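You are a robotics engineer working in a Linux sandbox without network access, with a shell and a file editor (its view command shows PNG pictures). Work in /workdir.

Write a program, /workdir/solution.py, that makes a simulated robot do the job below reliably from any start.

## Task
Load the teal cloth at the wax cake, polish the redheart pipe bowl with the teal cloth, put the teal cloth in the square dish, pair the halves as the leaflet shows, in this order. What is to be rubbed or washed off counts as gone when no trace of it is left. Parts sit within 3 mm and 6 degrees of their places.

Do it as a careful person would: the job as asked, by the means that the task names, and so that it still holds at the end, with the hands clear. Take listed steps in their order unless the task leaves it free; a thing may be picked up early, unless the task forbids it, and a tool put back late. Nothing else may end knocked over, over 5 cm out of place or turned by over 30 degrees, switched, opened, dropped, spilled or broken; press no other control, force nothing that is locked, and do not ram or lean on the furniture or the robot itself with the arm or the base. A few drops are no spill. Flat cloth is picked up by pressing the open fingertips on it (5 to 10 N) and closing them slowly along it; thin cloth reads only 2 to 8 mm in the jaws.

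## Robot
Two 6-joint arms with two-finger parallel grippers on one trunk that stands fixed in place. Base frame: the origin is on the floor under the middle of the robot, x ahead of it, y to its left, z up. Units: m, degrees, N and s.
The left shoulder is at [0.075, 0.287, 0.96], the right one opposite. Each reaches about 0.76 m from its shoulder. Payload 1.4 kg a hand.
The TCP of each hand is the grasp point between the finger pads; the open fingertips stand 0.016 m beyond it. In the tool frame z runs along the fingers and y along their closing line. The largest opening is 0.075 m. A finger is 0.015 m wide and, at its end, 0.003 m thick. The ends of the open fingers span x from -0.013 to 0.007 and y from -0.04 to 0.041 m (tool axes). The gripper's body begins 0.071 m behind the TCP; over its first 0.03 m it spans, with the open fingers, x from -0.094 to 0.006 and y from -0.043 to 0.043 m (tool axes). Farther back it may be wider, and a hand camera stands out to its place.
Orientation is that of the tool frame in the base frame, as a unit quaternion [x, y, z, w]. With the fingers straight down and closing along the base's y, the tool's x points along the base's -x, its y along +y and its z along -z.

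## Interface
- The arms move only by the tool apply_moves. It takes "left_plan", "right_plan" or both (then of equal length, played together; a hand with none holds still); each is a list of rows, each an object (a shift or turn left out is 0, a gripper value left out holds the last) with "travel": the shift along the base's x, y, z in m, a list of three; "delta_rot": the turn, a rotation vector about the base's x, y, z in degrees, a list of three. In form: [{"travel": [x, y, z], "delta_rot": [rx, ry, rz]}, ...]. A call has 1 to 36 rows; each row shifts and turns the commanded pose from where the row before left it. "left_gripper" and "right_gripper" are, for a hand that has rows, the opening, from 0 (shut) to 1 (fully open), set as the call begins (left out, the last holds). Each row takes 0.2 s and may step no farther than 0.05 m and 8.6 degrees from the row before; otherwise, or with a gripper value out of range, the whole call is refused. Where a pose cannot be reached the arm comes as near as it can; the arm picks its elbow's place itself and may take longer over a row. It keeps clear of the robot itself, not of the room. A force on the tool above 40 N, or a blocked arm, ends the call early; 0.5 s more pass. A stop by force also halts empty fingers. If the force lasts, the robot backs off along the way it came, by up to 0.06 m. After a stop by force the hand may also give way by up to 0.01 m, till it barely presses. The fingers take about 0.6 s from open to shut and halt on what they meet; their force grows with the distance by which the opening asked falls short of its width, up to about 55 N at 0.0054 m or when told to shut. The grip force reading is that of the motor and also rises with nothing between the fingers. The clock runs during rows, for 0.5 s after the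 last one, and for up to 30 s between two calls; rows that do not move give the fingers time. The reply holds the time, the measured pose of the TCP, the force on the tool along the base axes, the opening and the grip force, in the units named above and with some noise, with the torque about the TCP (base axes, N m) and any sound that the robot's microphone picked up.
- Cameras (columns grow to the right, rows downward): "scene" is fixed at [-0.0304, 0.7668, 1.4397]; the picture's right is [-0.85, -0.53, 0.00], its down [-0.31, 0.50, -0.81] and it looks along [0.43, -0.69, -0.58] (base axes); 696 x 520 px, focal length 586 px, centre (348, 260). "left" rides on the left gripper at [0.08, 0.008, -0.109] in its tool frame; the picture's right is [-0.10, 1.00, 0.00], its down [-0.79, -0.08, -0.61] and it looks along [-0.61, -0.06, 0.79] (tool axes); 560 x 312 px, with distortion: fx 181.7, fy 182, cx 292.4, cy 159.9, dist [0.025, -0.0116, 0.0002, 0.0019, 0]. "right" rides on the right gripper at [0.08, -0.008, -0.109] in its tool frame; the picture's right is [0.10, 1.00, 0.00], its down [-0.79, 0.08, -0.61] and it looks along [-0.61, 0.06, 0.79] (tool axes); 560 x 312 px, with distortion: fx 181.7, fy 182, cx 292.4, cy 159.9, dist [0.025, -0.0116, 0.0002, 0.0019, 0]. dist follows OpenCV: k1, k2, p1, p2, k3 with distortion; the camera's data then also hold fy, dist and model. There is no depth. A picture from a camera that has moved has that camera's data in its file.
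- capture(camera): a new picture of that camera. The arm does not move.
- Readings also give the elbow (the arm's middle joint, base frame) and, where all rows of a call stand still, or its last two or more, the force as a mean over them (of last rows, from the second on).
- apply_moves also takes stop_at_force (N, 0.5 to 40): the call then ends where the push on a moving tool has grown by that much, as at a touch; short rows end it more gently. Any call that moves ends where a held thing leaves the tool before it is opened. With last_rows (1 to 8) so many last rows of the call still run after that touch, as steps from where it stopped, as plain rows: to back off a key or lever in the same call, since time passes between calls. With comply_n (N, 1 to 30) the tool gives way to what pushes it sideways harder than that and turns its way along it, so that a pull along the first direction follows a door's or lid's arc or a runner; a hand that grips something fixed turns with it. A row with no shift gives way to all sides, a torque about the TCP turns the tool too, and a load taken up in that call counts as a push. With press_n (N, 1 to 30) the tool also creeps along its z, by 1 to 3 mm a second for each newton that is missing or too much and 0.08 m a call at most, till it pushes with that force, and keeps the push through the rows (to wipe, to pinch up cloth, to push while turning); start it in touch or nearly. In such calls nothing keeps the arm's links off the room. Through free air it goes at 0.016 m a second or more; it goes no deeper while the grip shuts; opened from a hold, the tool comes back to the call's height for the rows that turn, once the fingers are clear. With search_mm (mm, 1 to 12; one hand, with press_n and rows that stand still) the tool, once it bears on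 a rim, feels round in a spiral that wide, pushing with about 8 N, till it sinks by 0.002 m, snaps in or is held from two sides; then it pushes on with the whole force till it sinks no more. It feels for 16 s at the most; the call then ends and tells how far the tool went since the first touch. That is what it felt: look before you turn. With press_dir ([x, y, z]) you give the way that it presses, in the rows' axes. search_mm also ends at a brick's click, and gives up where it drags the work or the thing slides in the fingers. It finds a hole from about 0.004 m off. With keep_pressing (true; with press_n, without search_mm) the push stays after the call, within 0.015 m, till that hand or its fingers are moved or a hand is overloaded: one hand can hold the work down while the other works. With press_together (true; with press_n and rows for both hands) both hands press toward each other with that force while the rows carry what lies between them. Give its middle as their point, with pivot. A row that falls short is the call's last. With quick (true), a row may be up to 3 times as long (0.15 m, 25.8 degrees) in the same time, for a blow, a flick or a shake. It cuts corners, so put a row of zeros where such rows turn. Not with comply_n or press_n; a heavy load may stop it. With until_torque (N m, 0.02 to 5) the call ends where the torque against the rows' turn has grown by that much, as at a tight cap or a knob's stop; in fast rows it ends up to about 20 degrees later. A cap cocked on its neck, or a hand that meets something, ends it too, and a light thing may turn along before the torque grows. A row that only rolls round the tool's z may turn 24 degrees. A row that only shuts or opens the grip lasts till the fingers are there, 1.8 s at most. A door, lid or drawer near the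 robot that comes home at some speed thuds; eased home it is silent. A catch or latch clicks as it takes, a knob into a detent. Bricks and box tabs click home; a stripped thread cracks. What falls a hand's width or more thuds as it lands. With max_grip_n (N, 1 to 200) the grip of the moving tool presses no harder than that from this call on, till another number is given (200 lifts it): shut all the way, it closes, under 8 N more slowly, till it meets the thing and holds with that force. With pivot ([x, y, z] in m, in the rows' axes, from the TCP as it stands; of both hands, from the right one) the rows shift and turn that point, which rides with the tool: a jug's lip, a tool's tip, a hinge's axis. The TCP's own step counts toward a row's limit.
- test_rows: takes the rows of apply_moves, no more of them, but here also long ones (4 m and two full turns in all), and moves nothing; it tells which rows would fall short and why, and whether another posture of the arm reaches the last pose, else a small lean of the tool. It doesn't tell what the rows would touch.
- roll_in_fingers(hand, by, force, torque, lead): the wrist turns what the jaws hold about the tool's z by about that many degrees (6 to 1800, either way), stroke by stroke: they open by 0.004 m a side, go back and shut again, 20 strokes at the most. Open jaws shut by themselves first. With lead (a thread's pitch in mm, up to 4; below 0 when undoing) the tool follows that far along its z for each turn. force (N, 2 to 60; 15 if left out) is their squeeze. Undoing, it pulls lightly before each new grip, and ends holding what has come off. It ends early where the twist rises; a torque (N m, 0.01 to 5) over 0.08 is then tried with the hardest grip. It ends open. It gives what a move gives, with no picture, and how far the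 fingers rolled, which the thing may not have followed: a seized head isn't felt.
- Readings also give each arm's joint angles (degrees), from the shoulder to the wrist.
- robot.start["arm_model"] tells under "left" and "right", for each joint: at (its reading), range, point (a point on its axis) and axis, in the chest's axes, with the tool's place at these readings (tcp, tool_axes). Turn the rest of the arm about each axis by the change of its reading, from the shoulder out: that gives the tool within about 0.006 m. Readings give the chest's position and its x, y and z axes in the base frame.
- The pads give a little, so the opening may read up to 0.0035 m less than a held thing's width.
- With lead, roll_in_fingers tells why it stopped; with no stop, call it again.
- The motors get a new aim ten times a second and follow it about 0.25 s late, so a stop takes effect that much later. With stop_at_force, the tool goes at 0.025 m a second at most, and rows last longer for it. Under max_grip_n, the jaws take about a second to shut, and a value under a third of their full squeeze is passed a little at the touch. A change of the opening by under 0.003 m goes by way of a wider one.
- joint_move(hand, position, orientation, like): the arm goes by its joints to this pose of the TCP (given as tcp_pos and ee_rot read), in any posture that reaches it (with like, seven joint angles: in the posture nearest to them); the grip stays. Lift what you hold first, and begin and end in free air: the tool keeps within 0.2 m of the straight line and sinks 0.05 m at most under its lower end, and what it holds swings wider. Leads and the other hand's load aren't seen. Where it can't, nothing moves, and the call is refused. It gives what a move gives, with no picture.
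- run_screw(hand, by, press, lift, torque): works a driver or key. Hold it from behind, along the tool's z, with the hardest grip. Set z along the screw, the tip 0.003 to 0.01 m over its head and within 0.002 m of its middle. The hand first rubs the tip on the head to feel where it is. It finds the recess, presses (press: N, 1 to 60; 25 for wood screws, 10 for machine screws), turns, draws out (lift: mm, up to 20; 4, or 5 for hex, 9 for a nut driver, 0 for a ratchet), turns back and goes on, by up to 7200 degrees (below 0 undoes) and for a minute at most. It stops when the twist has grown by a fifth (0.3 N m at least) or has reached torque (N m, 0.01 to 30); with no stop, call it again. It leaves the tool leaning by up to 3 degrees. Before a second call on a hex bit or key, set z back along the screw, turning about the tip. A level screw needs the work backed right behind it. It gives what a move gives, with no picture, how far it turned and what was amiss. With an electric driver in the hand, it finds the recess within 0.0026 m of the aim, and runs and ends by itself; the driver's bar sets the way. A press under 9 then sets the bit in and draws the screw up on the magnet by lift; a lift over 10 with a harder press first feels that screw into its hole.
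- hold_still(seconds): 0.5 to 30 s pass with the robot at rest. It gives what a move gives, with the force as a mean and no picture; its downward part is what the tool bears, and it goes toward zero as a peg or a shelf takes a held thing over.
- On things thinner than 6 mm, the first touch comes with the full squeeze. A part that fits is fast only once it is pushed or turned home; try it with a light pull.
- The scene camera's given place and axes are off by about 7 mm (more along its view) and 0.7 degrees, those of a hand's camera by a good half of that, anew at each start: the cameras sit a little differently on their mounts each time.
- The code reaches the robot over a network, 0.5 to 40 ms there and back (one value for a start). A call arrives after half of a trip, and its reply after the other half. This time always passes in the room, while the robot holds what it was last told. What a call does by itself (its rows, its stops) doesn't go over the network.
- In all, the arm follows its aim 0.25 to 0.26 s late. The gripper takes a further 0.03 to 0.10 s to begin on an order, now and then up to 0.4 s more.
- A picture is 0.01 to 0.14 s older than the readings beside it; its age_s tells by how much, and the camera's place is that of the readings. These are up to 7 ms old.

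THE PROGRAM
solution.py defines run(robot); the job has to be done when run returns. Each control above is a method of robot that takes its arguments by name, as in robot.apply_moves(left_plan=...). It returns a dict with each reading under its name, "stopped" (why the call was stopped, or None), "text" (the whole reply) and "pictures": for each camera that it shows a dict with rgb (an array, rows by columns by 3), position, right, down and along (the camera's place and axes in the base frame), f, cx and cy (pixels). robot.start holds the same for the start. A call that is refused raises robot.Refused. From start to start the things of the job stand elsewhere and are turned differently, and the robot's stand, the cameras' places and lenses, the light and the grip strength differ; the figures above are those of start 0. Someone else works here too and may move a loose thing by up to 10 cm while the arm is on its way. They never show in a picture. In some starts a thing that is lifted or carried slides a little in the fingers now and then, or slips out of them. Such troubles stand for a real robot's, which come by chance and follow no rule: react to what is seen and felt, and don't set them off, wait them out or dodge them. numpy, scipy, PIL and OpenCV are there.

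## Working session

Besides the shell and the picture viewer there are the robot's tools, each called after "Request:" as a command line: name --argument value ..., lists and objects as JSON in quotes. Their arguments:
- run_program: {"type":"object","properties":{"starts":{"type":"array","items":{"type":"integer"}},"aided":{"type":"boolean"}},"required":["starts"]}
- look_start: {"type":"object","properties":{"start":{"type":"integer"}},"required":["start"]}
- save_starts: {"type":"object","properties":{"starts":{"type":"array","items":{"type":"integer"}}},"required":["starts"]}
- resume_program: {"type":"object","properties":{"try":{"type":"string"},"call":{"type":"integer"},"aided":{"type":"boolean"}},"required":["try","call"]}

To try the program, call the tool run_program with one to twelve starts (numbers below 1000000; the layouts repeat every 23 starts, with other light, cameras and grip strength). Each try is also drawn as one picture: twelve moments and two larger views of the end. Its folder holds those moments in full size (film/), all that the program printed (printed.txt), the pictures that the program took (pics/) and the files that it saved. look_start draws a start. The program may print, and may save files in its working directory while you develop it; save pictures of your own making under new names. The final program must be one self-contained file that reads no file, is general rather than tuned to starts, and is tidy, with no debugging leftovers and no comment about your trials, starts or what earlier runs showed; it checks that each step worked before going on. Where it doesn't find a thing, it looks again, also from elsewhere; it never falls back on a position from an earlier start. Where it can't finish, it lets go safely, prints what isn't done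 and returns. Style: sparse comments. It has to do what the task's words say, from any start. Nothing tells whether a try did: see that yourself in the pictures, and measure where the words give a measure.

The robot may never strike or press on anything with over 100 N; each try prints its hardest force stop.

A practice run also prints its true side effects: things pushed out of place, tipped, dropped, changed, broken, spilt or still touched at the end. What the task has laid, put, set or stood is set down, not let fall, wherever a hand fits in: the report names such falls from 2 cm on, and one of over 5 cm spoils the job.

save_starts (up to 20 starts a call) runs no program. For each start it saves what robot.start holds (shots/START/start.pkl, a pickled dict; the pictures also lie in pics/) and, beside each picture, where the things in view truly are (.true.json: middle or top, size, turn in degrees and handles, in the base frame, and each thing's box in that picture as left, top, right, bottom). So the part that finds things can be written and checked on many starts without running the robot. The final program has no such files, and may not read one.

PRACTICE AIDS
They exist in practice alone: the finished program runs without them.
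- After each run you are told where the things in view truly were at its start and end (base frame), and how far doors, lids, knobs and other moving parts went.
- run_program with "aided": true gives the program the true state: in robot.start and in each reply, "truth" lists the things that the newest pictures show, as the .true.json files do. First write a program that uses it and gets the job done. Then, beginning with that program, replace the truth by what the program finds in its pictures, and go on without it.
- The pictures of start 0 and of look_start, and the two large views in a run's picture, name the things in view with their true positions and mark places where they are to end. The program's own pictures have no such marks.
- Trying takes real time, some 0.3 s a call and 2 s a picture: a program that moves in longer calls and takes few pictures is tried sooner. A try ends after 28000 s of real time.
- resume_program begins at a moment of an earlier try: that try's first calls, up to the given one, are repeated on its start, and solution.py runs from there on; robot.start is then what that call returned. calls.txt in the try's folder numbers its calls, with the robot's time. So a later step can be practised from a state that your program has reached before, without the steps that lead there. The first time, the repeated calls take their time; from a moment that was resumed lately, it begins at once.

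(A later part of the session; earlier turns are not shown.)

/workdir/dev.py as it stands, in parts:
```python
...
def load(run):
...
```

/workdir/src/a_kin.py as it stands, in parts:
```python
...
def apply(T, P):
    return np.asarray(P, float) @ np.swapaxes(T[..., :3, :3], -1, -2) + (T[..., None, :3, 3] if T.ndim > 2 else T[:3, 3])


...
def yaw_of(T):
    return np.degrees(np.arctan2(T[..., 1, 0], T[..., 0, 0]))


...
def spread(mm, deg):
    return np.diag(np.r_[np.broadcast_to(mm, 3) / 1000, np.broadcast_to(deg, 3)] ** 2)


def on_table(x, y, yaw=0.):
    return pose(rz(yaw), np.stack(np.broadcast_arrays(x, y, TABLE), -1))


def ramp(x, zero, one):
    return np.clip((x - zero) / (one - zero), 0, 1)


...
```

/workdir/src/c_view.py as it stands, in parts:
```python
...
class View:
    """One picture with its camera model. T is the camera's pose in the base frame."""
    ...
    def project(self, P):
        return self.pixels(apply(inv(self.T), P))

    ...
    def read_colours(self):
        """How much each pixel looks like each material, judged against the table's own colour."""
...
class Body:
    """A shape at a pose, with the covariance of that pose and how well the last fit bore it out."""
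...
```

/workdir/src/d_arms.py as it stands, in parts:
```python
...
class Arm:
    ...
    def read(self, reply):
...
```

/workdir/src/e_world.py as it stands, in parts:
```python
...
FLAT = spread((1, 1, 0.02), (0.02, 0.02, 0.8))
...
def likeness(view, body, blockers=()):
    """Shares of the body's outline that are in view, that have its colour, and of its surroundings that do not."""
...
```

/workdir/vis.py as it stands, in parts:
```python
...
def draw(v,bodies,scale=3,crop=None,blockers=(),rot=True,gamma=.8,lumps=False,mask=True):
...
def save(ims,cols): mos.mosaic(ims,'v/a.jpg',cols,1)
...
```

```bash
cd /workdir && cat src/d_arms.py src/e_world.py
```

```text
from c_view import *

# How far a joint's command leads its reading while it moves down and up.
LAG = np.array([[-0.55, -2.1, -1.9, -0.9, -0.85, -0.95], [0.45, 1.7, 0.75, 1.5, 0.9, 1.0]])
OPEN = 0.075


class Trouble(Exception):
    """A step did not go as planned."""


class Calibration:
    """Kalman filter for where the hands truly are, in a frame that is pinned to the rack.

    Its state: the robot's x, y and heading, then for each arm six joint offsets and a twist that holds only locally.
    """
    LOCAL = spread(1.3, 0.35)

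    def __init__(self):
        arm = block_diag(np.diag([1., 1.2, 1.5, 2.5, 2.5, 3.]) ** 2, self.LOCAL)
        self.x, self.P = np.zeros(27), block_diag(np.diag([0.04, 0.1, 3.]) ** 2, arm, arm)
        self.last = {1: np.zeros(6), -1: np.zeros(6)}

    @staticmethod
    def block(side):
        return (slice(3, 9), slice(9, 15)) if side > 0 else (slice(15, 21), slice(21, 27))

    @staticmethod
    def base(x):
        return pose(rz(x[..., 2]), x[..., :3] * (1, 1, 0))

    def tool(self, side, q, x=None):
        x = self.x if x is None else x
        offsets, local = self.block(side)
        return nudged(self.base(x) @ fk(side, q + x[..., offsets]), x[..., local])

    def joints(self, side, T):
        offsets, local = self.block(side)
        return ik(side, inv(self.base(self.x)) @ nudged(T, -self.x[local])) - self.x[offsets]

    def advance(self, side, q):
        local = self.block(side)[1]
        keep = np.ones(27)
        keep[local] = kept = 0.85 * np.exp(-norm(q - self.last[side]) / 40)
        self.x, self.P = self.x * keep, self.P * np.outer(keep, keep)
        self.P[local, local] += (1 - kept ** 2) * self.LOCAL
        self.last[side] = q

    def expect(self, side, q, mount):
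        """The camera's pose, its covariance and how it depends on the state."""
        T = self.tool(side, q) @ mount
        J = between(T, self.tool(side, q, self.x + 1e-4 * np.eye(27)) @ mount).T * 1e4
        return T, J @ self.P @ J.T + spread(0.02, 0.005), J

    def learn(self, side, q, mount, T, cov):
        _, S, J = self.expect(side, q, mount)
        K = self.P @ J.T @ inv(S)
        for _ in range(3):
            self.x = self.x + K @ between(self.tool(side, q) @ mount, T)
        self.P = self.P - K @ (S - cov) @ K.T


class Arm:
    """Rows shift the commanded pose, so that is tracked here, along with the friction of the joints."""

    def __init__(self, robot, name, calibration, arms):
        self.robot, self.name, self.side, self.calibration, self.arms = robot, name, SIDE[name], calibration, arms
        self.read(robot.start)
        self.command, self.lag = fk(self.side, self.q), LAG.copy()
        self.mount = inv(self.command) @ View(robot.start['pictures'][name]).T
        self.held = None

    def read(self, reply):
        self.gap = reply[self.name + '_finger_gap']
        self.force = np.array(reply[self.name + '_contact_force'])
        j, s = reply[self.name + '_joint angles'], self.side
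        q = np.array([-s * j[0], j[1], j[3], j[4], s * (j[5] - 90), s * j[6]])
        # The pose is read more finely than the joints are.
        T = pose(Rotation.from_quat(reply[self.name + '_ee_rot']).as_matrix(), reply[self.name + '_tcp_pos'])
        weight = np.array([5e3, 5e3, 5e3, 14, 14, 14])
        J = np.vstack([between(fk(s, q), fk(s, q + 0.01 * np.eye(6))).T * 100 * weight[:, None], np.eye(6) * 25])
        self.q = q + np.linalg.lstsq(J, np.r_[between(fk(s, q), T) * weight, np.zeros(6)], rcond=None)[0]

    @property
    def T(self):
        return self.calibration.tool(self.side, self.q)

    def joints(self, T):
        return self.calibration.joints(self.side, T)

    @property
    def q_command(self):
        return ik(self.side, self.command)

    def take(self, reply):
        for arm in self.arms:
            arm.read(reply)
            if reply['stopped']:
                arm.command = fk(arm.side, arm.q)
        if reply['stopped']:
            raise Trouble(f'the {self.name} arm was stopped: {reply["stopped"]}')

    def send(self, joints=(), rest=0, opening=None, **options):
        """Commands these joint angles, one a row."""
        poses = [self.command] + list(fk(self.side, np.clip(np.reshape(joints, (-1, 6)), Q_LOW - 4, Q_HIGH + 4)))
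        rows = []
        for A, B in zip(poses, poses[1:]):
            step = between(A, B)
            n = int(max(1, np.ceil(norm(step[:3]) / 0.049), np.ceil(norm(step[3:]) / 8.5)))
            rows += [{'travel': (step[:3] / n).tolist(), 'delta_rot': (step[3:] / n).tolist()}] * n
        rows += [{}] * rest
        if opening is not None:
            options[self.name + '_gripper'] = float(np.clip(opening / OPEN, 0, 1))
        for i in range(0, len(rows), 36):
            reply = self.robot.apply_moves(**{self.name + '_plan': rows[i:i + 36]}, **options)
            self.take(reply)
            if 'out of reach' in reply['text'] or 'short' in reply['text']:
                self.jump(self.q + self.lag.mean(0))
                raise Trouble(f'the {self.name} arm fell short of its path')
        self.command = poses[-1]

    def jump(self, q):
        """A move by joints, which sets the commanded pose outright."""
        T = fk(self.side, q)
        reply = self.robot.joint_move(hand=self.name, position=T[:3, 3].tolist(),
                                      orientation=Rotation.from_matrix(T[:3, :3]).as_quat().tolist())
        self.command = T
        self.take(reply)

    def follow(self, path, **options):
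        """Leads each joint by its friction, so that the readings follow the path."""
        path = np.reshape(path, (-1, 6))
        if not np.isfinite(path).all():
            raise Trouble(f'the {self.name} arm cannot reach that far')
        start, q, command = self.q, self.q, self.q_command
        way, commands = np.zeros(6, int), []
        for goal in path:
            moves = np.abs(goal - q) > 0.04
            way = np.where(moves, np.sign(goal - q), way).astype(int)
            lag = self.lag[(way > 0) * 1, range(6)]
            if not commands and len(path) > 1:
                commands.append(np.where(moves, q + lag - 0.25 * way, command))
            command, q = np.where(moves, goal + lag, command), np.where(moves, goal, q)
            commands.append(command)
        self.send(commands, **options)
        for j in np.flatnonzero(way):
            up = int(way[j] > 0)
            change = np.clip(command[j] - self.q[j], LAG[up, j] - 1.3, LAG[up, j] + 1.3) - self.lag[up, j]
            if abs(path[-1, j] - start[j]) < 2:
                self.lag[up, j] += 0.8 * change
            else:
                self.lag[up, j] += 0.4 * change

    def line(self, goal, step, start=None):
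        """Joint angles along a straight line, easing off at the end."""
        start = self.T if start is None else start
        way = between(start, goal)
        n = int(max(1, np.ceil(norm(way[:3]) / step), np.ceil(norm(way[3:]) / 7)))
        s = np.arange(1, n + 1) / n
        if norm(way[:3]) > 0.006 * n:
            s = np.r_[s[:-1], 1 - 0.4 / n, 1 - 0.12 / n, 1]
        return self.joints(blend(start, goal, s))

    def go(self, goal, step=0.03, **options):
        self.follow(self.line(goal, step), **options)

    def relax(self, **options):
        """Takes the push off the joints without moving them."""
        self.send(self.q + self.lag.mean(0), **options)

    def grip(self, opening, force=200):
        self.send(rest=6 if opening == 0 else 3, opening=opening, max_grip_n=force)

    def correction(self, goal, point, free):
        """Joint changes that bring a point of the tool to where the goal has it, and the miss that remains."""
        weight = np.array([2500, 2500, 2500, 0.8, 0.8, 1.6])
        here, dq = shift(*point), np.zeros(6)
        for _ in range(2):
            T = self.calibration.tool(self.side, self.q + dq) @ here
            J = between(T, self.calibration.tool(self.side, self.q + dq + 0.01 * np.eye(6)) @ here).T * 100
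            J = J[:, free] * weight[:, None]
            dq[free] += np.linalg.solve(J.T @ J + 0.02 * np.eye(len(free)), J.T @ (between(T, goal @ here) * weight))
        return dq, between(self.calibration.tool(self.side, self.q + dq) @ here, goal @ here)

    def settle(self, goal, within, point=TIP):
        """Small steps onto the goal. Shoulder and elbow move in jerks, so they are left alone where possible."""
        for _ in range(5):
            miss = between(self.T @ shift(*point), goal @ shift(*point))
            if norm(miss[:3]) < within and norm(miss[3:]) < 2.5:
                return
            for free in ([0, 3, 4, 5], [0, 1, 3, 4, 5], [0, 1, 2, 3, 4, 5]):
                dq, left = self.correction(goal, point, free)
                if norm(left[:3]) < 0.8 * within and norm(left[3:]) < 2:
                    break
            self.follow(self.q + dq)
from d_arms import *

FLAT = spread((1, 1, 0.02), (0.02, 0.02, 0.8))
PARTS = [f'{wood} {kind}' for kind in ('bowl', 'stem') for wood in WOODS]


def describe(name):
    words = name.split()
    return SHAPES[words[-1]], WOODS.get(words[0], 'wood')


def likeness(view, body, blockers=()):
    """Shares of the body's outline that are in view, that have its colour, and of its surroundings that do not."""
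    pieces = body.pieces()
    uv = view.project(np.vstack(pieces))
    if view.depth(body.middle) < 0.04:
        return 0., 0., 0.
    nearer = [p for b in blockers if b is not body and b.shape is not SHAPES['rack']
              and view.depth(b.middle) < view.depth(body.middle) for p in b.pieces()]
    shown = ~view.hidden & ~view.cover(nearer, 1)
    whole = cv2.erode(view.cover(pieces[:1]).astype(np.uint8), np.ones((2, 2))) > 0
    inside, around = whole & shown, view.cover(pieces, 4) & ~view.cover(pieces, 1) & shown
    if inside.sum() < 12 or not around.any():
        return 0., 0., 0.
    image = view.maps[body.material]
    return inside.sum() / whole.sum() * view.shows(uv, -1, False).mean(), image[inside].mean(), 1 - image[around].mean()


def merit(view, body, blockers=()):
    """From 0 to 1, how surely the picture shows the body where it has been fitted."""
    shown, fill, apart = likeness(view, body, blockers)
    return body.support * ramp(fill, 0.25, 0.8) * ramp(apart, 0.2, 0.85) * ramp(shown, 0.15, 0.6) * (body.seen > 12)


def slide(view, body, image, reach):
    """Shifts a body over the table to where its outline covers most of its colour, and gives that score."""
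    uv = view.project(apply(body.T, body.shape.points))
    low = np.floor(uv.min(0)).astype(int) - 3
    size = np.ceil(uv.max(0)).astype(int) + 4 - low
    if size.max() > 220:
        return -1.
    inside = np.zeros(size[::-1], np.uint8)
    cv2.fillConvexPoly(inside, cv2.convexHull(np.rint((uv - low) * 16).astype(np.int32)), 255, cv2.LINE_AA, 4)
    inside = cv2.erode(inside, np.ones((2, 2)), anchor=(0, 0)).astype(np.float32) / 255
    template = 1.5 * inside - 0.5 * cv2.dilate(inside, np.ones((5, 5)))
    patch = cv2.warpAffine(image, np.float32([[1, 0, reach - low[0]], [0, 1, reach - low[1]]]), tuple((size + 2 * reach).tolist()))
    _, score, _, at = cv2.minMaxLoc(cv2.matchTemplate(patch, template, cv2.TM_CCORR))
    middle = body.middle
    body.T = shift(*(view.on_level(view.project(middle) + np.array(at) - reach, middle[2]) - middle)) @ body.T
    return score


def locate(view, name, seed, blockers, rest=np.eye(4)):
    """The best fit of a thing that lies on the table near a pixel, turned any way."""
    shape, material = describe(name)
    taken = view.hidden | view.cover([p for b in blockers for p in b.pieces()])
    image = np.where(taken, -0.05, view.maps[material] - 0.45).astype(np.float32)
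    middle = apply(rest, shape.middle)
    at = view.on_level(seed, TABLE + middle[2])
    reach = int(np.clip(0.014 * view.f[0] / max(view.depth(at), 0.05), 4, 22))
    bodies = [Body(shape, on_table(*at[:2], yaw) @ shift(*-middle[:2]) @ rest, 36 * FLAT, material) for yaw in range(0, 360, 10)]
    scores = np.array([slide(view, b, image, reach) for b in bodies])
    peaks = np.flatnonzero((scores >= np.roll(scores, 1)) & (scores >= np.roll(scores, -1)) & (scores > 0.6 * scores.max()))
    peaks = peaks[np.argsort(-scores[peaks])[:3]]
    best = None
    for k in sorted(set(peaks) | set((peaks[:2] + 18) % 36)):
        body = bodies[k]
        slide(view, body, image, 3)
        fit(view, [body], None, blockers, (3, 2, 1.6))
        body.merit = merit(view, body, blockers)
        if best is None or body.merit > best.merit:
            best = body
    return best


class World:
    """What is known about the things on the table, kept up to date from the hand cameras."""
    CELLS = np.stack(np.meshgrid(np.arange(0.15, 0.9, 0.01), np.arange(-0.6, 0.75, 0.01), TABLE), -1).reshape(-1, 3)

    def __init__(self, robot):
        self.robot, self.calibration, self.arms = robot, Calibration(), []
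        self.arms += [Arm(robot, name, self.calibration, self.arms) for name in SIDE]
        self.left, self.right = self.arms
        self.rack = Body(SHAPES['rack'], on_table(0.6, 0.05), material='wood')
        self.things, self.cloth = {}, None
        self.bare, self.covered = np.zeros((2, len(self.CELLS)))

    def other(self, arm):
        return self.right if arm is self.left else self.left

    def bodies(self):
        return [self.rack] + list(self.things.values())

    def picture(self, arm):
        return View(self.robot.capture(camera=arm.name)['pictures'][arm.name])

    def find_mount(self, arm):
        """Finds the camera's place on the hand from the outline of the open fingers."""
        view = self.picture(arm)
        edges = hand_outline(arm.gap, arm.side)
        on = np.vstack([edges[:, 0] + s * (edges[:, 1] - edges[:, 0]) for s in (0.1, 0.3, 0.5, 0.7, 0.9)])
        out = np.tile(edges[:, 2], (5, 1)) * 0.0015
        dark = ramp(np.log(view.rgb.max(2) + 6), 4.7, 4.1)
        hand = Body(Shape([], [[a, b, (1, 0, 0), (1, 0, 0)] for a, b, _ in edges]), np.eye(4))
        for seed in range(4):
            view.T = arm.mount
            home_in(view, [(dark, np.vstack([on - out, on + out]), np.repeat([1., -1.], len(on)))], spread(4.5, 0.2), seed)
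            fit(view, [hand], spread(5, 0.25), (), (4, 3, 2, 2), [arm.mount])
            if hand.support > 0.8:
                arm.mount = view.T
                return True
        return False

    def hide_robot(self, view, arm):
        T, other = arm.T, self.other(arm)
        view.hidden = view.cover([apply(T, piece) for piece in hand_pieces(arm.gap)], 2)
        links = np.array(chain(other.side, other.q)[1])
        balls = [(*(a + s * (b - a)), 0.055) for a, b in zip(links, links[1:]) for s in np.linspace(0, 1, 5)]
        hand = hand_balls(other.gap, other.side)
        balls = np.vstack([balls, np.column_stack([apply(other.T, hand[:, :3]), hand[:, 3] + 0.006])])
        corners = np.vstack([ring(1.1, 8), ring(1.1, 8)[:, [0, 2, 1]], ring(1.1, 8)[:, [2, 0, 1]]])
        view.hidden |= view.cover([b[:3] + b[3] * corners for b in balls if view.depth(b[:3]) > b[3] + 0.02])

    def look(self, arm, focus=()):
        """Takes a picture, and corrects the hand's pose and the things by it. Those in focus may have moved."""
        view = self.picture(arm)
        self.calibration.advance(arm.side, arm.q)
        expected, sway, _ = self.calibration.expect(arm.side, arm.q, arm.mount)
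        view.T = expected
        self.hide_robot(view, arm)
        view.read_colours()
        view.hidden |= cv2.dilate((view.maps['teal'] > 0.6).astype(np.uint8), np.ones((3, 3))) > 0
        if arm.held:
            self.check_held(view, arm)
        view.rack, view.fresh = False, set()
        doubt = np.sqrt(np.trace(sway[:3, :3])) / 0.2 * view.f[0] + np.radians(np.sqrt(np.trace(sway[3:, 3:]))) * view.f[0]
        for attempt in range(6 if doubt > 7 else 2):
            view.T = expected
            if doubt > 7 or attempt:
                self.align(view, sway * 1.5 + spread(2, 0.5), attempt)
            fits, cov, good = self.fit_all(view, expected, sway, focus)
            if good:
                self.calibration.learn(arm.side, arm.q, arm.mount, view.T, cov)
                break
        else:
            view.T, fits = expected, {}
        view.sure = doubt < 14 or view.rack
        if view.sure:
            self.review(view, fits, focus)
        return view

    def in_view(self, view, body):
        P = apply(body.T, body.shape.probes)
        return (view.shows(view.project(P)) & (view.depth(P) > 0.04)).mean()

    def align(self, view, cov, seed):
        shape = self.rack.shape
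        probes = [(view.maps['wood'], apply(self.rack.T, np.vstack([shape.probes, shape.around])),
                   np.repeat([1., -1.], [len(shape.probes), len(shape.around)]))]
        probes += [(view.maps[b.material], apply(b.T, b.shape.probes), np.full(len(b.shape.probes), 0.5))
                   for b in self.things.values() if b.shape.solids and self.in_view(view, b) > 0.5]
        home_in(view, probes, cov, seed)

    def fit_all(self, view, expected, sway, focus):
        """Fits the camera and the things in view, and again without those that disagree."""
        start = view.T
        names = [n for n, b in self.things.items() if b.shape.solids and self.in_view(view, b) > 0.25]
        names += ['rack'] * (self.in_view(view, self.rack) > 0.15)
        count = len(names)
        for _ in range(3):
            view.T = start
            fits = {n: self.rack.moved() if n == 'rack' else self.things[n].moved(cov=self.looseness(n, n in focus)) for n in names}
            blockers = [b for n, b in [('rack', self.rack), *self.things.items()] if n not in fits] + list(fits.values())
            cov = fit(view, list(fits.values()), sway, blockers, (4, 2.5, 1.8), [expected])
            for n, b in fits.items():
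                b.merit = b.support * (b.seen > 60) if n == 'rack' else merit(view, b, blockers)
            agree = [n for n, b in fits.items() if b.merit > (0.6 if n == 'rack' else 0.45)]
            if agree == names:
                break
            names = agree
        fits = {n: fits[n] for n in names}
        view.rack = fits.pop('rack', None) is not None
        rack_due = self.in_view(view, self.rack) > 0.45
        return fits, cov, view.rack or (not rack_due and 2 * len(names) >= count)

    def looseness(self, name, doubted):
        body = self.things[name]
        if body.middle[2] > TABLE + 0.021:
            return spread(1.5, 2) if doubted else spread(0.3, 0.5)
        return body.cov + FLAT * (16 if doubted else 1.5)

    def review(self, view, fits, focus):
        """Keeps what fitted, and searches the picture for things that are unknown or have gone from their place."""
        for name, body in list(self.things.items()):
            if name in fits:
                new = fits[name]
                new.trust = max(body.trust, new.merit * ramp(view.depth(new.middle), 0.6, 0.25))
                self.things[name] = new
                view.fresh.add(name)
            elif body.shape.solids and view.depth(body.middle) < 0.4:
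                shown, fill, _ = likeness(view, body, self.bodies())
                if shown > 0.6:
                    body.trust *= 0.3 if fill < 0.4 else 0.7
        held = [a.held.name for a in self.arms if a.held]
        for name in ['wax'] + PARTS:
            known = self.things.get(name)
            doubted = name in focus and (name not in fits or fits[name].merit < 0.75)
            if name not in held and (known is None or known.trust < 0.7 and name not in fits or doubted or known.trust < 0.6):
                self.search(view, name)
        self.find_cloth(view)
        if 'dish' in focus or 'dish' not in self.things or self.things['dish'].trust < 0.7:
            self.find_dish(view)
        self.note_bare(view)

    def search(self, view, name):
        shape, material = describe(name)
        known = self.things.get(name)
        sure = [self.rack] + [b for n, b in self.things.items() if n != name and b.trust > 0.5]
        free = ~view.hidden & ~view.cover([p for b in sure for p in b.pieces()], 2)
        mask = cv2.morphologyEx(((view.maps[material] > 0.5) & free).astype(np.uint8), cv2.MORPH_OPEN, np.ones((3, 3)))
        count, labels, stats, centres = cv2.connectedComponentsWithStats(mask)
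        for k in range(1, count):
            at = view.on_level(centres[k], TABLE + shape.middle[2])
            usual = view.cover([apply(on_table(*at[:2], 45), shape.points)]).sum()
            if not (0.17 < at[0] < 0.86 and -0.56 < at[1] < 0.62 and view.depth(at) < 0.6 and 0.3 * usual < stats[k, 4] < 2.3 * usual):
                continue
            blob = (labels == k).astype(np.uint8)
            around = (cv2.dilate(blob, np.ones((11, 11))) > cv2.dilate(blob, np.ones((5, 5)))) & free
            if around.sum() < 10 or view.maps['table'][around].mean() < 0.4:
                continue
            body = locate(view, name, centres[k], sure)
            if body is None or body.merit < 0.5 or norm(self.rack_gap(body)) < 0.005:
                continue
            body.trust = body.merit * ramp(view.depth(body.middle), 0.6, 0.25)
            rivals = [n for n, b in self.things.items() if n != name and b.shape.solids and norm((b.middle - body.middle)[:2]) < 0.024]
            same = known is not None and name in view.fresh and norm(known.middle - body.middle) < 0.02
            if all(self.things[n].trust < body.trust for n in rivals) and (
                    known is None or (body.merit > known.merit + 0.02 if same else body.trust > known.trust)):
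                for n in rivals:
                    del self.things[n]
                self.things[name] = known = body
                view.fresh.add(name)

    def rack_gap(self, body):
        return np.maximum(np.abs(apply(inv(self.rack.T), body.middle)[:2] + (0.005, 0)) - (0.042, 0.165), 0)

    def from_above(self, view, image, height, step=0.002):
        """The picture laid flat on a level, and the place of each of its cells."""
        P = np.stack(np.meshgrid(np.arange(0.13, 0.72, step), np.arange(-0.56, 0.45, step), TABLE + height), -1)[:, :, 0]
        uv = view.project(P)
        shown = view.shows(uv) & (view.depth(P) > 0.04) & (norm(P - view.T[:3, 3]) < 0.5)
        return view.sample(image, uv), shown, P

    def find_cloth(self, view):
        teal, shown, P = self.from_above(view, view.maps['teal'], 0.003)
        count, labels, stats, _ = cv2.connectedComponentsWithStats((teal > 0.5).astype(np.uint8))
        if count > 1 and stats[1:, 4].max() > 400:
            blob = labels == 1 + stats[1:, 4].argmax()
            (x, y), size, angle = cv2.minAreaRect(P[blob][:, :2].astype(np.float32))
            edge = ndimage.binary_dilation(blob, iterations=9) & ~ndimage.binary_dilation(blob, iterations=5)
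            cloth = Body(Shape([], outline(rectangle((-1, 1), (-1, 1), 0), UP)), on_table(x, y, angle + 90 * (size[0] > size[1])))
            cloth.size, cloth.trust = sorted(size), shown[edge].mean()
            if self.cloth is None or cloth.trust > 0.9 or cloth.trust > self.cloth.trust:
                self.cloth = cloth
                view.fresh.add('cloth')

    def find_dish(self, view):
        """The dish is a bright rim of known size: all four sides must stand out from the table."""
        light, shown, P = self.from_above(view, np.ascontiguousarray(view.tint[..., 2]), 0.016)
        plain, _, _ = self.from_above(view, ramp(norm(view.tint[..., :2]), 0.2, 0.12), 0.016)
        plain = cv2.blur(plain * shown, (35, 35))
        step = [cv2.GaussianBlur(cv2.Sobel(light, cv2.CV_32F, 1 - k, k) / 8, (0, 0), 1.) * shown for k in (0, 1)]
        best, place = 0., None
        for yaw in range(0, 180, 5):
            R, sides = rz(yaw)[:2, :2], []
            for out, half, span in (((1, 0), 31, 19), ((-1, 0), 31, 19), ((0, 1), 26, 24), ((0, -1), 26, 24)):
                n = R @ out
                kernel = np.zeros((81, 81), np.float32)
                ends = [tuple(np.rint(40 + n * half + s * span * np.array([-n[1], n[0]])).astype(int).tolist()) for s in (1, -1)]
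                cv2.line(kernel, *ends, 1.)
                fall = np.clip(-(step[0] * np.float32(n[0]) + step[1] * np.float32(n[1])), -0.06, 0.06)
                sides.append(cv2.dilate(cv2.filter2D(fall, -1, kernel / kernel.sum()), np.ones((3, 3))))
            score = (np.min(sides, 0) + np.mean(sides, 0)) / 0.12 * ramp(plain, 0.6, 0.85)
            if score.max() > best:
                best, place = score.max(), on_table(*P.reshape(-1, 3)[score.argmax(), :2], yaw)
        if best > 0.35:
            dish = Body(SHAPES['dish'], place, 16 * FLAT)
            fit(view, [dish], None, (), (3, 2))
            dish.merit = dish.trust = dish.support * ramp(best, 0.2, 0.6)
            known = self.things.get('dish')
            if dish.trust > 0.4 and (known is None or dish.trust > min(known.trust, 0.6)):
                self.things['dish'] = dish
                view.fresh.add('dish')

    def note_bare(self, view):
        """Counts, for each patch of the table, the pictures that show it bare and those that show something unknown."""
        uv = view.project(self.CELLS)
        u, v = np.clip(np.rint(uv), 0, view.size - 1).astype(int).T
        known = view.cover([p for b in self.bodies() for p in b.pieces()], 3)
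        shown = view.shows(uv) & ~known[v, u] & (view.depth(self.CELLS) > 0.04) & (norm(self.CELLS - view.T[:3, 3]) < 0.55)
        table = view.maps['table'][v, u] > 0.3
        self.bare += shown & table
        self.covered += shown & ~table

    def check_held(self, view, arm):
        pass
```

```bash
cd /workdir && cat dev.py exp.py vis.py surv.py truth.py show.py solution.py; cat runs/009_start2/calls.txt | head -50; ls runs/009_start2
```

```text
import pickle, time, os, glob, json, sys
import numpy as np
class Rec:
    """dev-only proxy that logs calls and replies"""
    def __init__(s, robot):
        s.r=robot; s.start=robot.start; s.Refused=robot.Refused; s.log=[('start',{},s.strip(robot.start))]; s.truth={}
        s.note(robot.start)
    def note(s,r):
        for t in r.get('truth',[]):
            if 'centre' in t: s.truth[t['name']]=t
    def strip(s,r):
        r=dict(r); r['pictures']={c:{k:v for k,v in p.items() if k!='rgb'} for c,p in r.get('pictures',{}).items()}
        return r
    def __getattr__(s,name):
        def f(**kw):
            try: r=getattr(s.r,name)(**kw)
            except s.Refused as e:
                s.log.append((name,kw,{'refused':str(e)})); raise
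            s.log.append((name,kw,s.strip(r))); s.note(r)
            s.save()
            return r
        return f
    def save(s): pickle.dump(s.log,open('log.pkl','wb'))
def load(run):
    import cv2
    d=sorted(glob.glob(f'/workdir/runs/{run}') or glob.glob(f'/workdir/runs/{run}*'))[0]
    log=pickle.load(open(d+'/log.pkl','rb'))
    files=sorted(glob.glob(d+'/pics/*.png'),key=lambda f:int(os.path.basename(f).split('_')[0]))
    first=[f for f in files if os.path.basename(f).startswith('000')]; rest=[f for f in files if f not in first]
    k=0
    for i,(n,kw,r) in enumerate(log):
        for c,p in r.get('pictures',{}).items():
            if i==0: p['file']=[f for f in first if c in os.path.basename(f)][0] if first else None
            else:
                p['file']=rest[k]; k+=1; assert c in p['file'],(i,c,p['file'])
    return log
def pic(p):
    import cv2
    return dict(p,rgb=cv2.imread(p['file'])[...,::-1].copy())
import sys; sys.path[:0]=['/workdir','/workdir/src']
from a_kin import *
import dev
np.set_printoptions(precision=2,suppress=True,linewidth=200)
class X:
    def __init__(s,robot):
        s.r=dev.Rec(robot); s.last=robot.start
        s.cmd={h:s.T(h) for h in SIDE}
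    def T(s,h): return pose(Rotation.from_quat(s.last[h+'_ee_rot']).as_matrix(),s.last[h+'_tcp_pos'])
    def q(s,h): return ik(SIDE[h],s.T(h))
    def play(s,paths,still=0,**kw):
        n=max(len(p) for p in paths.values())
        rows={}
        for h,p in paths.items():
            rs=[]
            for T in p:
                rs.append({'travel':(T[:3,3]-s.cmd[h][:3,3]).tolist(),'delta_rot':rotvec(T[:3,:3]@s.cmd[h][:3,:3].T).tolist()}); s.cmd[h]=T
            rows[h+'_plan']=rs+[{}]*(n+still-len(rs))
        for i in range(0,n+still,36):
            s.last=s.r.apply_moves(**{k:v[i:i+36] for k,v in rows.items()},**kw)
        return s.last
    def go(s,step=.035,still=0,**kw):
        paths={}
        for h in SIDE:
            if h in kw:
                T=kw.pop(h); A=s.cmd[h]
                n=int(max(1,np.ceil(norm(T[:3,3]-A[:3,3])/step),np.ceil(norm(rotvec(T@inv(A)))/8)))
                paths[h]=blend(A,T,np.arange(1,n+1)/n)
        return s.play(paths,still,**kw)
    def cap(s,*hs):
        for h in hs: s.r.capture(camera=h)
    def true(s,n): return np.array(s.r.truth[n]['centre']), s.r.truth[n].get('yaw')
def P(x,y,z,az,ti): return pose(aim(az,ti),(x,y,z))
def short(r,h): return f"t {r['t']} {h[0]} p {r[h+'_tcp_pos']} F {r[h+'_contact_force']} gap {r[h+'_finger_gap']} g {r[h+'_finger_force']} {r['stopped'] or ''} "+' | '.join(l for l in r['text'].split('\n') if not l.split(':')[0].endswith(('pos','rot','force','torque','gap','elbow','position','axes','angles','z of')) and not l.startswith('t:'))
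def jm(x,h,T):
    x.last=x.r.joint_move(hand=h,position=T[:3,3].tolist(),orientation=Rotation.from_matrix(T[:3,:3]).as_quat().tolist()); x.cmd[h]=T
    print('jm',short(x.last,h),'lag',ik(SIDE[h],T)-x.q(h))
from e_world import *
def mk(robot):
    r=dev.Rec(robot); L,R=Arm(r,'left'),Arm(r,'right')
    def true(n): return np.array(r.truth[n]['centre']), r.truth[n].get('yaw')
    def cap(*hs):
        for h in hs: r.capture(camera=h)
    return r,L,R,true,cap
def go(a,T,step=.035,**k):
    p=a.line(T,step); assert joint_room(p).min()>-1,p
    a.follow(p,**k); print(short(a.reply,a.name),'err',a.between(T,a.T)*[1000,1000,1000,1,1,1],'qerr',a.q-p[-1])
def raw(a,T,step=.015,**k):
    p=a.line(T,step,a.command); assert joint_room(p).min()>-1,p
    a.send(p,**k); print(short(a.reply,a.name),'raw cmd',T[:3,3])
def pinch(R,c,cap):
    go(R,P(c[0],c[1],.82,4,12),opening=.045); go(R,P(c[0],c[1],.765,4,12),.02)
    raw(R,shift(z=-.022)@R.command,.01)
    R.send(rest=10,opening=0,max_grip_n=7); R.send(rest=3,opening=0,max_grip_n=200); print(short(R.reply,'right'))
    go(R,P(c[0],c[1],.85,4,12),.02)
def cmd_at(run,call):
    log=dev.load(run); rd=lambda r,h: pose(Rotation.from_quat(r[h+'_ee_rot']).as_matrix(),r[h+'_tcp_pos'])
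    c={h:rd(log[0][2],h) for h in SIDE}
    for n,kw,r in log[1:call+1]:
        if 'refused' in r: continue
        if n=='joint_move': c[kw['hand']]=pose(Rotation.from_quat(kw['orientation']).as_matrix(),kw['position'])
        if n=='apply_moves':
            for h in SIDE:
                if h+'_plan' not in kw: continue
                for x in kw[h+'_plan']: c[h]=pose(turn(x.get('delta_rot',[0,0,0]))@c[h][:3,:3],c[h][:3,3]+x.get('travel',[0,0,0]))
                if r['stopped']: c[h]=rd(r,h)
    return c
from exp import *
import json,cv2,glob,mos,truth as TR
def V(f):
    f=f[:-4] if f.endswith('.png') else f
    j=json.load(open(f+'.json')); j['rgb']=cv2.imread(f+'.png')[...,::-1]; v=View(j); v.file=f; return v
def tpose(t):
    c=t['centre']; return on_table(c[0],c[1],t['yaw'])@shift(.0014*('stem' in t['name']))
def draw(v,bodies,scale=3,crop=None,blockers=(),rot=True,gamma=.8,lumps=False,mask=True):
    im=(255*(v.rgb[...,::-1]/255)**gamma).astype(np.uint8)
    if mask: im[v.hidden]=im[v.hidden]*.7+np.array([70,20,0])
    im=cv2.resize(im,None,fx=scale,fy=scale,interpolation=cv2.INTER_CUBIC)
    pt=lambda p: tuple(np.rint(((p+.5)*scale-.5)*8).astype(int).tolist())
    for b in bodies:
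        X,uv,n,e=edge_points(v,b,blockers)
        for p in uv: cv2.circle(im,pt(p),5,(0,255,0) if b.support>.6 else (0,0,255),-1,cv2.LINE_AA,3)
        if lumps:
            for s in b.shape.lumps:
                for p in v.project(apply(b.T,s.points)): cv2.circle(im,pt(p),6,(255,255,0),-1,cv2.LINE_AA,3)
    if crop is not None:
        c=(np.array(crop)*scale).astype(int).clip(0); im=im[c[1]:c[3],c[0]:c[2]]
    return np.ascontiguousarray(im[::-1,::-1]) if rot else im
def save(ims,cols): mos.mosaic(ims,'v/a.jpg',cols,1)
def tname(n): return {'wax':'wax cake','dish':'square dish'}.get(n,n.replace(' ',' pipe '))
from vis import *
import time
class Fake:
    def __init__(s,log):
        s.start=dict(log[0][2]); s.start['pictures']={c:dev.pic(p) for c,p in s.start['pictures'].items()}
    def capture(s,camera): return {'pictures':{camera:dev.pic(s.next['pictures'][camera])}}
def report(w,T):
    c=np.array(T['teal cloth']['centre']); A=on_table(c[0]+.130,c[1]+.108)@inv(w.rack.T); o=[]
    for n in PARTS+['wax','dish']:
        if n not in w.things: o.append(n[:3]+n.split()[-1][0]+' MISSING'); continue
        b=w.things[n]; e=between(tpose(T[tname(n)]),A@b.T); y=e[5] if ' ' in n else wrap(2*e[5])/2
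        o.append(f"{n[:3]+n.split()[-1][0].upper()} {norm(e[:2])*1e3:.0f}/{y:.0f}/{b.trust:.2f}")
    if w.cloth: o.append(f"cloth {norm((A@w.cloth.T)[:2,3]-c[:2])*1e3:.0f} {wrap(2*yaw_of(A@w.cloth.T))/2:.0f} {np.round(w.cloth.size,3)}")
    return ' '.join(o)
def go_(run,verbose=False):
    log=dev.load(run); s=int(run.split('start')[1]); T,_=TR.load(s); f=Fake(log); w=World(f); ims=[]; done=set(); st=''; t=time.time()
    for n,k,r in log[1:]:
        if n!='capture':
            for a in w.arms: a.read(r)
            continue
        a=w.arms[k['camera']=='right']; f.next=r
        if a.name not in done:
            ok=w.find_mount(a); done.add(a.name); st+=' M' if ok else ' nomount'
        v=w.look(a); st+='R' if v.rack else 's' if v.sure else '?'
        ims.append(draw(v,w.bodies(),1,blockers=w.bodies()))
    print(s,st,f'{time.time()-t:.0f}s',report(w,T)); 
    if verbose: print(w.calibration.x[[0,1,2,3,4,5,6,7,8,15,16,17,18,19,20]])
    return w,ims
if __name__=='__main__':
    for s in sys.argv[1:]:
        w,ims=go_('009_start'+s,len(sys.argv)==2)
    save(ims[:7]+ims[8:13],3)
import json, pickle, numpy as np
def load(s):
    T={}
    for c in ['scene','left','right']:
        for t in json.load(open(f'shots/{s}/pics/000_{c}.true.json'))['things']:
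            if 'centre' in t: T[t['name']]=t
            elif t['name'] not in T: T[t['name']]=dict(t,centre=t['top'])
    return T, pickle.load(open(f'shots/{s}/start.pkl','rb'))
import sys, dev, mos
# show.py RUN cam idx(list or all) cols scale crop
run,cam,idx,cols,scale=sys.argv[1:6]
l=[p['file'] for n,k,r in dev.load(run)[1:] for c,p in r.get('pictures',{}).items() if c in cam.split(',')]
if idx!='all': l=[l[i] for i in eval(idx)]
crop=eval(sys.argv[6]) if len(sys.argv)>6 else None
mos.mosaic(l,sys.argv[7] if len(sys.argv)>7 else 'v/a.jpg',int(cols),float(scale),crop,cam!='scene'); print(len(l))
import sys; sys.path[:0]=['/workdir']
from exp import *
def run(robot):
    r=dev.Rec(robot); w=World(r)
    for a in w.arms: a.jump(ik(a.side,P(.27,a.side*.36,.93,0,10)))
    for a in w.arms:
        s=a.side
        def polar(rad,az,z,tilt,roll=0): return P(.06+rad*np.cos(np.radians(az)),s*(.3+rad*np.sin(np.radians(az))),z,s*(az+roll),tilt)
        def to(T):
            q=ik(s,T); n=int(np.ceil(np.abs(q-a.q).max()/7)); a.follow(a.q+np.r_[np.arange(1,n)/n,1-.3/n,1][:,None]*(q-a.q)); w.picture(a)
        for T in (polar(.42,-25,.93,32),polar(.40,-50,.90,20),polar(.27,-55,.90,5),polar(.26,-5,.90,5),polar(.40,15,.89,15),polar(.52,-8,.88,35),polar(.53,-28,.88,35)): to(T)
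        to(P(.27,s*.36,.93,0,10))
1 1.0 s joint_move
2 2.2 s joint_move
3 4.9 s apply_moves
4 4.9 s capture
5 6.6 s apply_moves
6 6.7 s capture
7 8.2 s apply_moves
8 8.2 s capture
9 10.7 s apply_moves
10 10.7 s capture
11 12.5 s apply_moves
12 12.5 s capture
13 14.9 s apply_moves
14 14.9 s capture
15 16.9 s apply_moves
16 16.9 s capture
17 20.4 s apply_moves
18 20.4 s capture
19 23.1 s apply_moves
20 23.1 s capture
21 24.9 s apply_moves
22 24.9 s capture
23 26.4 s apply_moves
24 26.4 s capture
25 29.0 s apply_moves
26 29.0 s capture
27 30.8 s apply_moves
28 30.8 s capture
29 33.2 s apply_moves
30 33.2 s capture
31 35.1 s apply_moves
32 35.1 s capture
33 38.6 s apply_moves
34 38.6 s capture
calls.txt
film
film.png
log.pkl
pics
printed.txt
solution.py
```

View /workdir/start0/pics/000_scene.png

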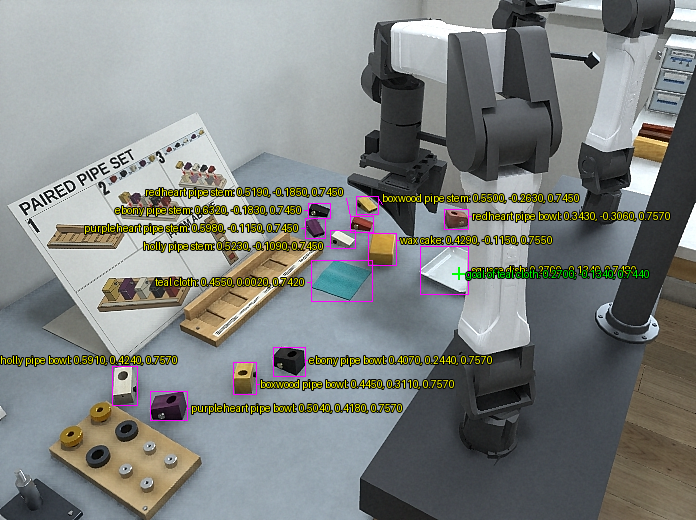

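```bash
cd /workdir && sed -i "s/names += \['rack'\] \* (self.in_view(view, self.rack) > 0.15)/names += ['rack'] * int(self.in_view(view, self.rack) > 0.15)/" src/e_world.py && timeout 550 python3 surv.py 2 6 11 12 14 19
```

```text
2  MRRRRRRRR MRRRRRRRR 25s boxB 4/-0/0.95 purB 2/-0/0.93 holB 1/0/0.82 eboB 3/0/0.95 redB 2/0/0.89 boxS 3/-0/0.83 purS 0/0/0.95 holS 0/0/0.90 eboS 2/-0/0.88 redS 2/-0/0.96 waxW 1/1/0.71 disD 4/-1/0.77 cloth 1 4 [0.09 0.1 ]
6  MRRRsRRRR MRRRsssss 34s boxB 10/-6/0.57 purB 6/-2/0.65 holB 3/0/0.88 eboB 10/-2/0.73 redB 34/-3/0.49 boxS 31/-2/0.59 purS 32/-4/0.41 holS 24/-4/0.42 eboS 44/-0/0.61 redS 33/-5/0.61 waxW 17/-1/0.52 disD 37/-2/0.70 cloth 10 4 [0.09 0.11]
11  MRRRsRRRR MRRRRRRRR 23s boxB 7/1/0.70 purB 1/-1/0.99 holB 2/-1/0.87 eboB 1/-0/0.97 redB 2/0/0.88 boxS 1/-1/0.96 purS 0/-1/0.90 holS 1/1/0.95 eboS 1/0/0.85 redS 1/0/0.94 waxW 2/-1/0.80 disD 2/-2/0.72 cloth 2 4 [0.09 0.1 ]
12  MRRRRRRRR MRRsRsRRR 21s boxB 2/0/0.91 purB 0/-0/0.89 holB 0/0/0.93 eboB 2/-0/0.83 redB 1/-1/0.93 boxS 1/-1/0.65 purS 0/1/0.56 holS 2/-0/0.95 eboS 1/-1/0.89 redS 0/1/0.87 waxW 2/-1/0.82 disD 3/0/0.85 cloth 0 4 [0.09 0.1 ]
14  MRRRRRRRR MRRRsRRRR 26s boxB 1/-2/0.91 purB 1/-0/0.86 holB 3/-1/0.82 eboB 2/0/0.89 redB 2/-1/0.92 boxS 2/-2/0.92 purS 2/1/0.91 holS 0/0/0.95 eboS 2/1/0.94 redS 2/0/0.92 waxW 2/1/0.74 disd MISSING cloth 1 4 [0.09 0.1 ]
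19  MRRRRRRRR MRRsRsRRR 23s boxB 1/-1/0.79 purB 2/-0/0.87 holB 3/-1/0.70 eboB 2/-1/0.64 redB 2/0/0.91 boxS 3/0/0.85 purS 0/-0/0.91 holS 1/1/0.90 eboS 1/0/0.85 redS 0/-0/0.97 waxW 4/1/0.67 disD 7/1/0.64 cloth 2 3 [0.09 0.1 ]
```

```bash
cd /workdir && timeout 550 python3 surv.py 6
```

```text
6  MRRRsRRRR MRRRsssss 32s boxB 10/-6/0.57 purB 6/-2/0.65 holB 3/0/0.88 eboB 10/-2/0.73 redB 34/-3/0.49 boxS 31/-2/0.59 purS 32/-4/0.41 holS 24/-4/0.42 eboS 44/-0/0.61 redS 33/-5/0.61 waxW 17/-1/0.52 disD 37/-2/0.70 cloth 10 4 [0.09 0.11]
[-0.04  0.12 -4.35  2.57 -1.67  1.66  1.26 -2.74 -5.52 -1.42 -0.06 -3.98  5.86  1.23  1.72]
```

View /workdir/v/a.jpg

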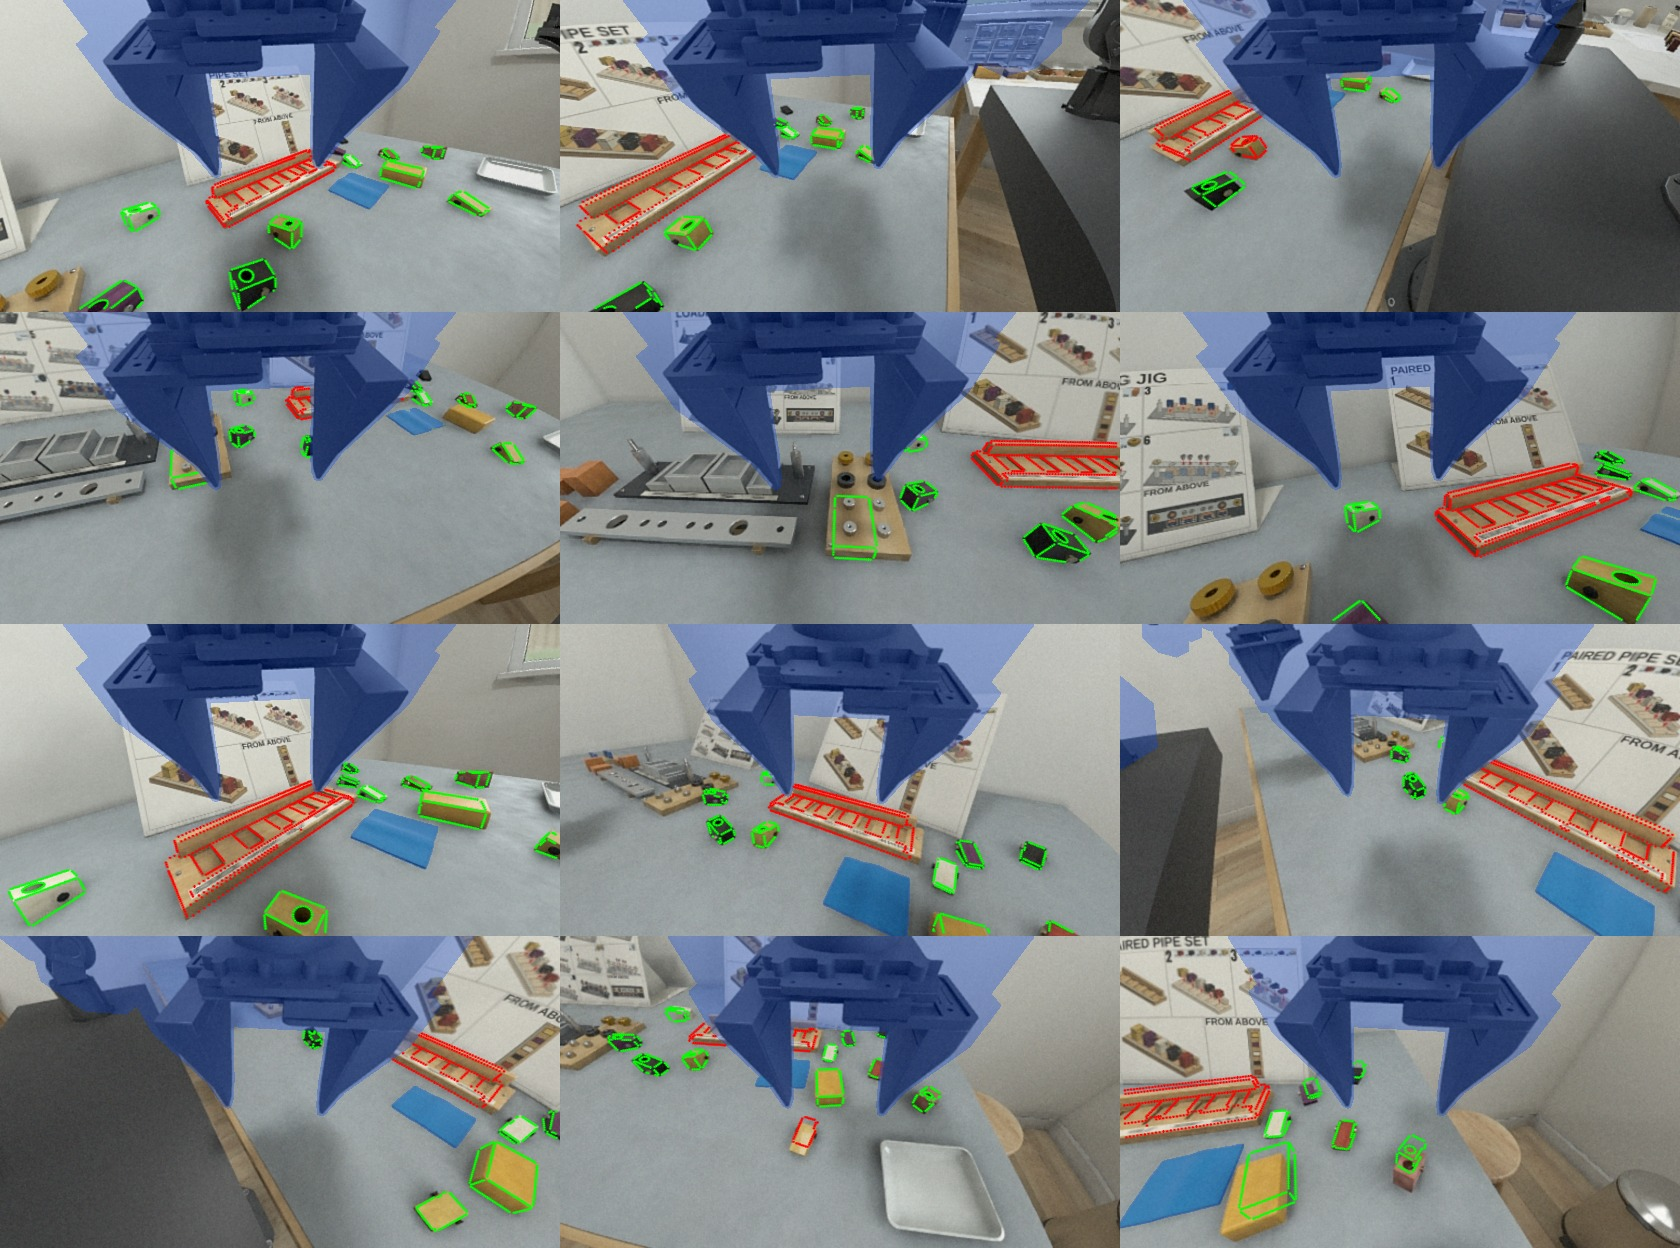

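```bash
cd /workdir && python3 - <<'E'
import re
s=open('src/e_world.py').read()
s=s.replace('''class World:''','''def find_rack(view, sway):
    """The rack is a long strip of wood with a rail along its far side."""
    shape, first = SHAPES['rack'], view.T
    image = np.pad(cv2.GaussianBlur(np.where(view.hidden, 0.4, view.maps['wood']).astype(np.float32), (0, 0), 2), 1)
    weight = np.repeat([1., -1.], [len(shape.probes), len(shape.around)])
    grid = np.stack(np.meshgrid(np.arange(0.4, 0.78, 0.012), np.arange(-0.35, 0.42, 0.012), np.arange(-24, 25, 4)), -1).reshape(-1, 3)
    scores = []
    for some in np.array_split(grid, 20):
        uv = view.project(apply(on_table(*some.T), np.vstack([shape.probes, shape.around])))
        u, v = np.moveaxis(np.clip(np.rint(uv) + 1, 0, view.size + 1).astype(int), -1, 0)
        scores.append(image[v, u] @ weight)
    fits = []
    for place in grid[np.argsort(-np.concatenate(scores))[:8]]:
        view.T, rack = first, Body(shape, on_table(*place), 900 * FLAT, 'wood')
        fit(view, [rack], sway, (), (6, 4, 3, 2, 1.6))
        rack.merit = rack.support * ramp(rack.seen, 60, 200) * ramp(likeness(view, rack)[1], 0.2, 0.55)
        fits.append(rack)
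    view.T = first
    return max(fits, key=lambda b: b.merit)


class World:''',1)
open('src/e_world.py','w').write(s)
E
cat > t1.py <<'E'
from vis import *
import time
ims=[]
for s in range(23):
    T,st=TR.load(s); v=View(st['pictures']['scene']); v.read_colours(); t=time.time()
    r=find_rack(v,spread(7,.6)); c=np.array(T['teal cloth']['centre'])
    print(s,f'{time.time()-t:.1f}s',np.round((r.T[:2,3]-c[:2]-(.130,.108))*1e3),f'{yaw_of(r.T):.1f} sup {r.support:.2f} merit {r.merit:.2f} seen {r.seen}')
E
python3 t1.py
```

```text
0 0.6s [  8. -10.] 0.2 sup 0.95 merit 0.95 seen 492
1 0.5s [10. 17.] 0.1 sup 0.92 merit 0.92 seen 324
2 0.5s [-5. -3.] 0.3 sup 0.88 merit 0.88 seen 447
3 0.5s [  5. -19.] -0.3 sup 0.93 merit 0.93 seen 401
4 0.5s [  4. -11.] -0.4 sup 0.94 merit 0.94 seen 538
5 0.5s [25. -5.] -9.3 sup 0.41 merit 0.23 seen 320
6 0.6s [19.  3.] 0.7 sup 0.91 merit 0.91 seen 506
7 0.5s [ 5. 11.] 0.3 sup 0.93 merit 0.93 seen 508
8 0.6s [25. 26.] -2.5 sup 0.42 merit 0.24 seen 350
9 0.5s [-15.   8.] 0.3 sup 0.88 merit 0.88 seen 476
10 0.6s [ 4. -2.] -0.2 sup 0.91 merit 0.91 seen 419
11 0.6s [18.  3.] 0.7 sup 0.92 merit 0.92 seen 702
12 0.6s [  8. -12.] 0.0 sup 0.91 merit 0.91 seen 574
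13 0.5s [11. -9.] -0.1 sup 0.83 merit 0.83 seen 481
14 0.6s [19. 15.] -0.5 sup 0.73 merit 0.73 seen 480
15 0.6s [-6.  1.] 0.3 sup 0.90 merit 0.90 seen 545
16 0.6s [-8.  4.] -1.3 sup 0.57 merit 0.50 seen 458
17 0.5s [  0. -11.] -0.5 sup 0.93 merit 0.93 seen 349
18 0.6s [-6. -2.] 0.3 sup 0.79 merit 0.79 seen 446
19 0.5s [11.  7.] -0.0 sup 0.91 merit 0.91 seen 441
20 0.6s [1. 5.] -0.2 sup 0.92 merit 0.92 seen 489
21 0.5s [-0.  2.] 0.4 sup 0.87 merit 0.87 seen 443
22 0.7s [8. 5.] 0.2 sup 0.86 merit 0.86 seen 483
```

```bash
cd /workdir && cat > t1.py <<'E'
from vis import *
import time
ims=[]
for s in (5,8,16):
    T,st=TR.load(s); v=View(st['pictures']['scene']); v.read_colours(); t=time.time()
    r=find_rack(v,spread(7,.6)); uv=v.project(r.middle)
    c=(uv[0]-130,uv[1]-100,uv[0]+130,uv[1]+100)
    ims.append(draw(v,[r],2,c,rot=False)); v.rgb=np.dstack([v.maps['wood']*255]*3); ims.append(draw(v,[],2,c,rot=False))
save(ims[::2]+ims[1::2],3)
E
python3 t1.py
```

```text
(no output)
```

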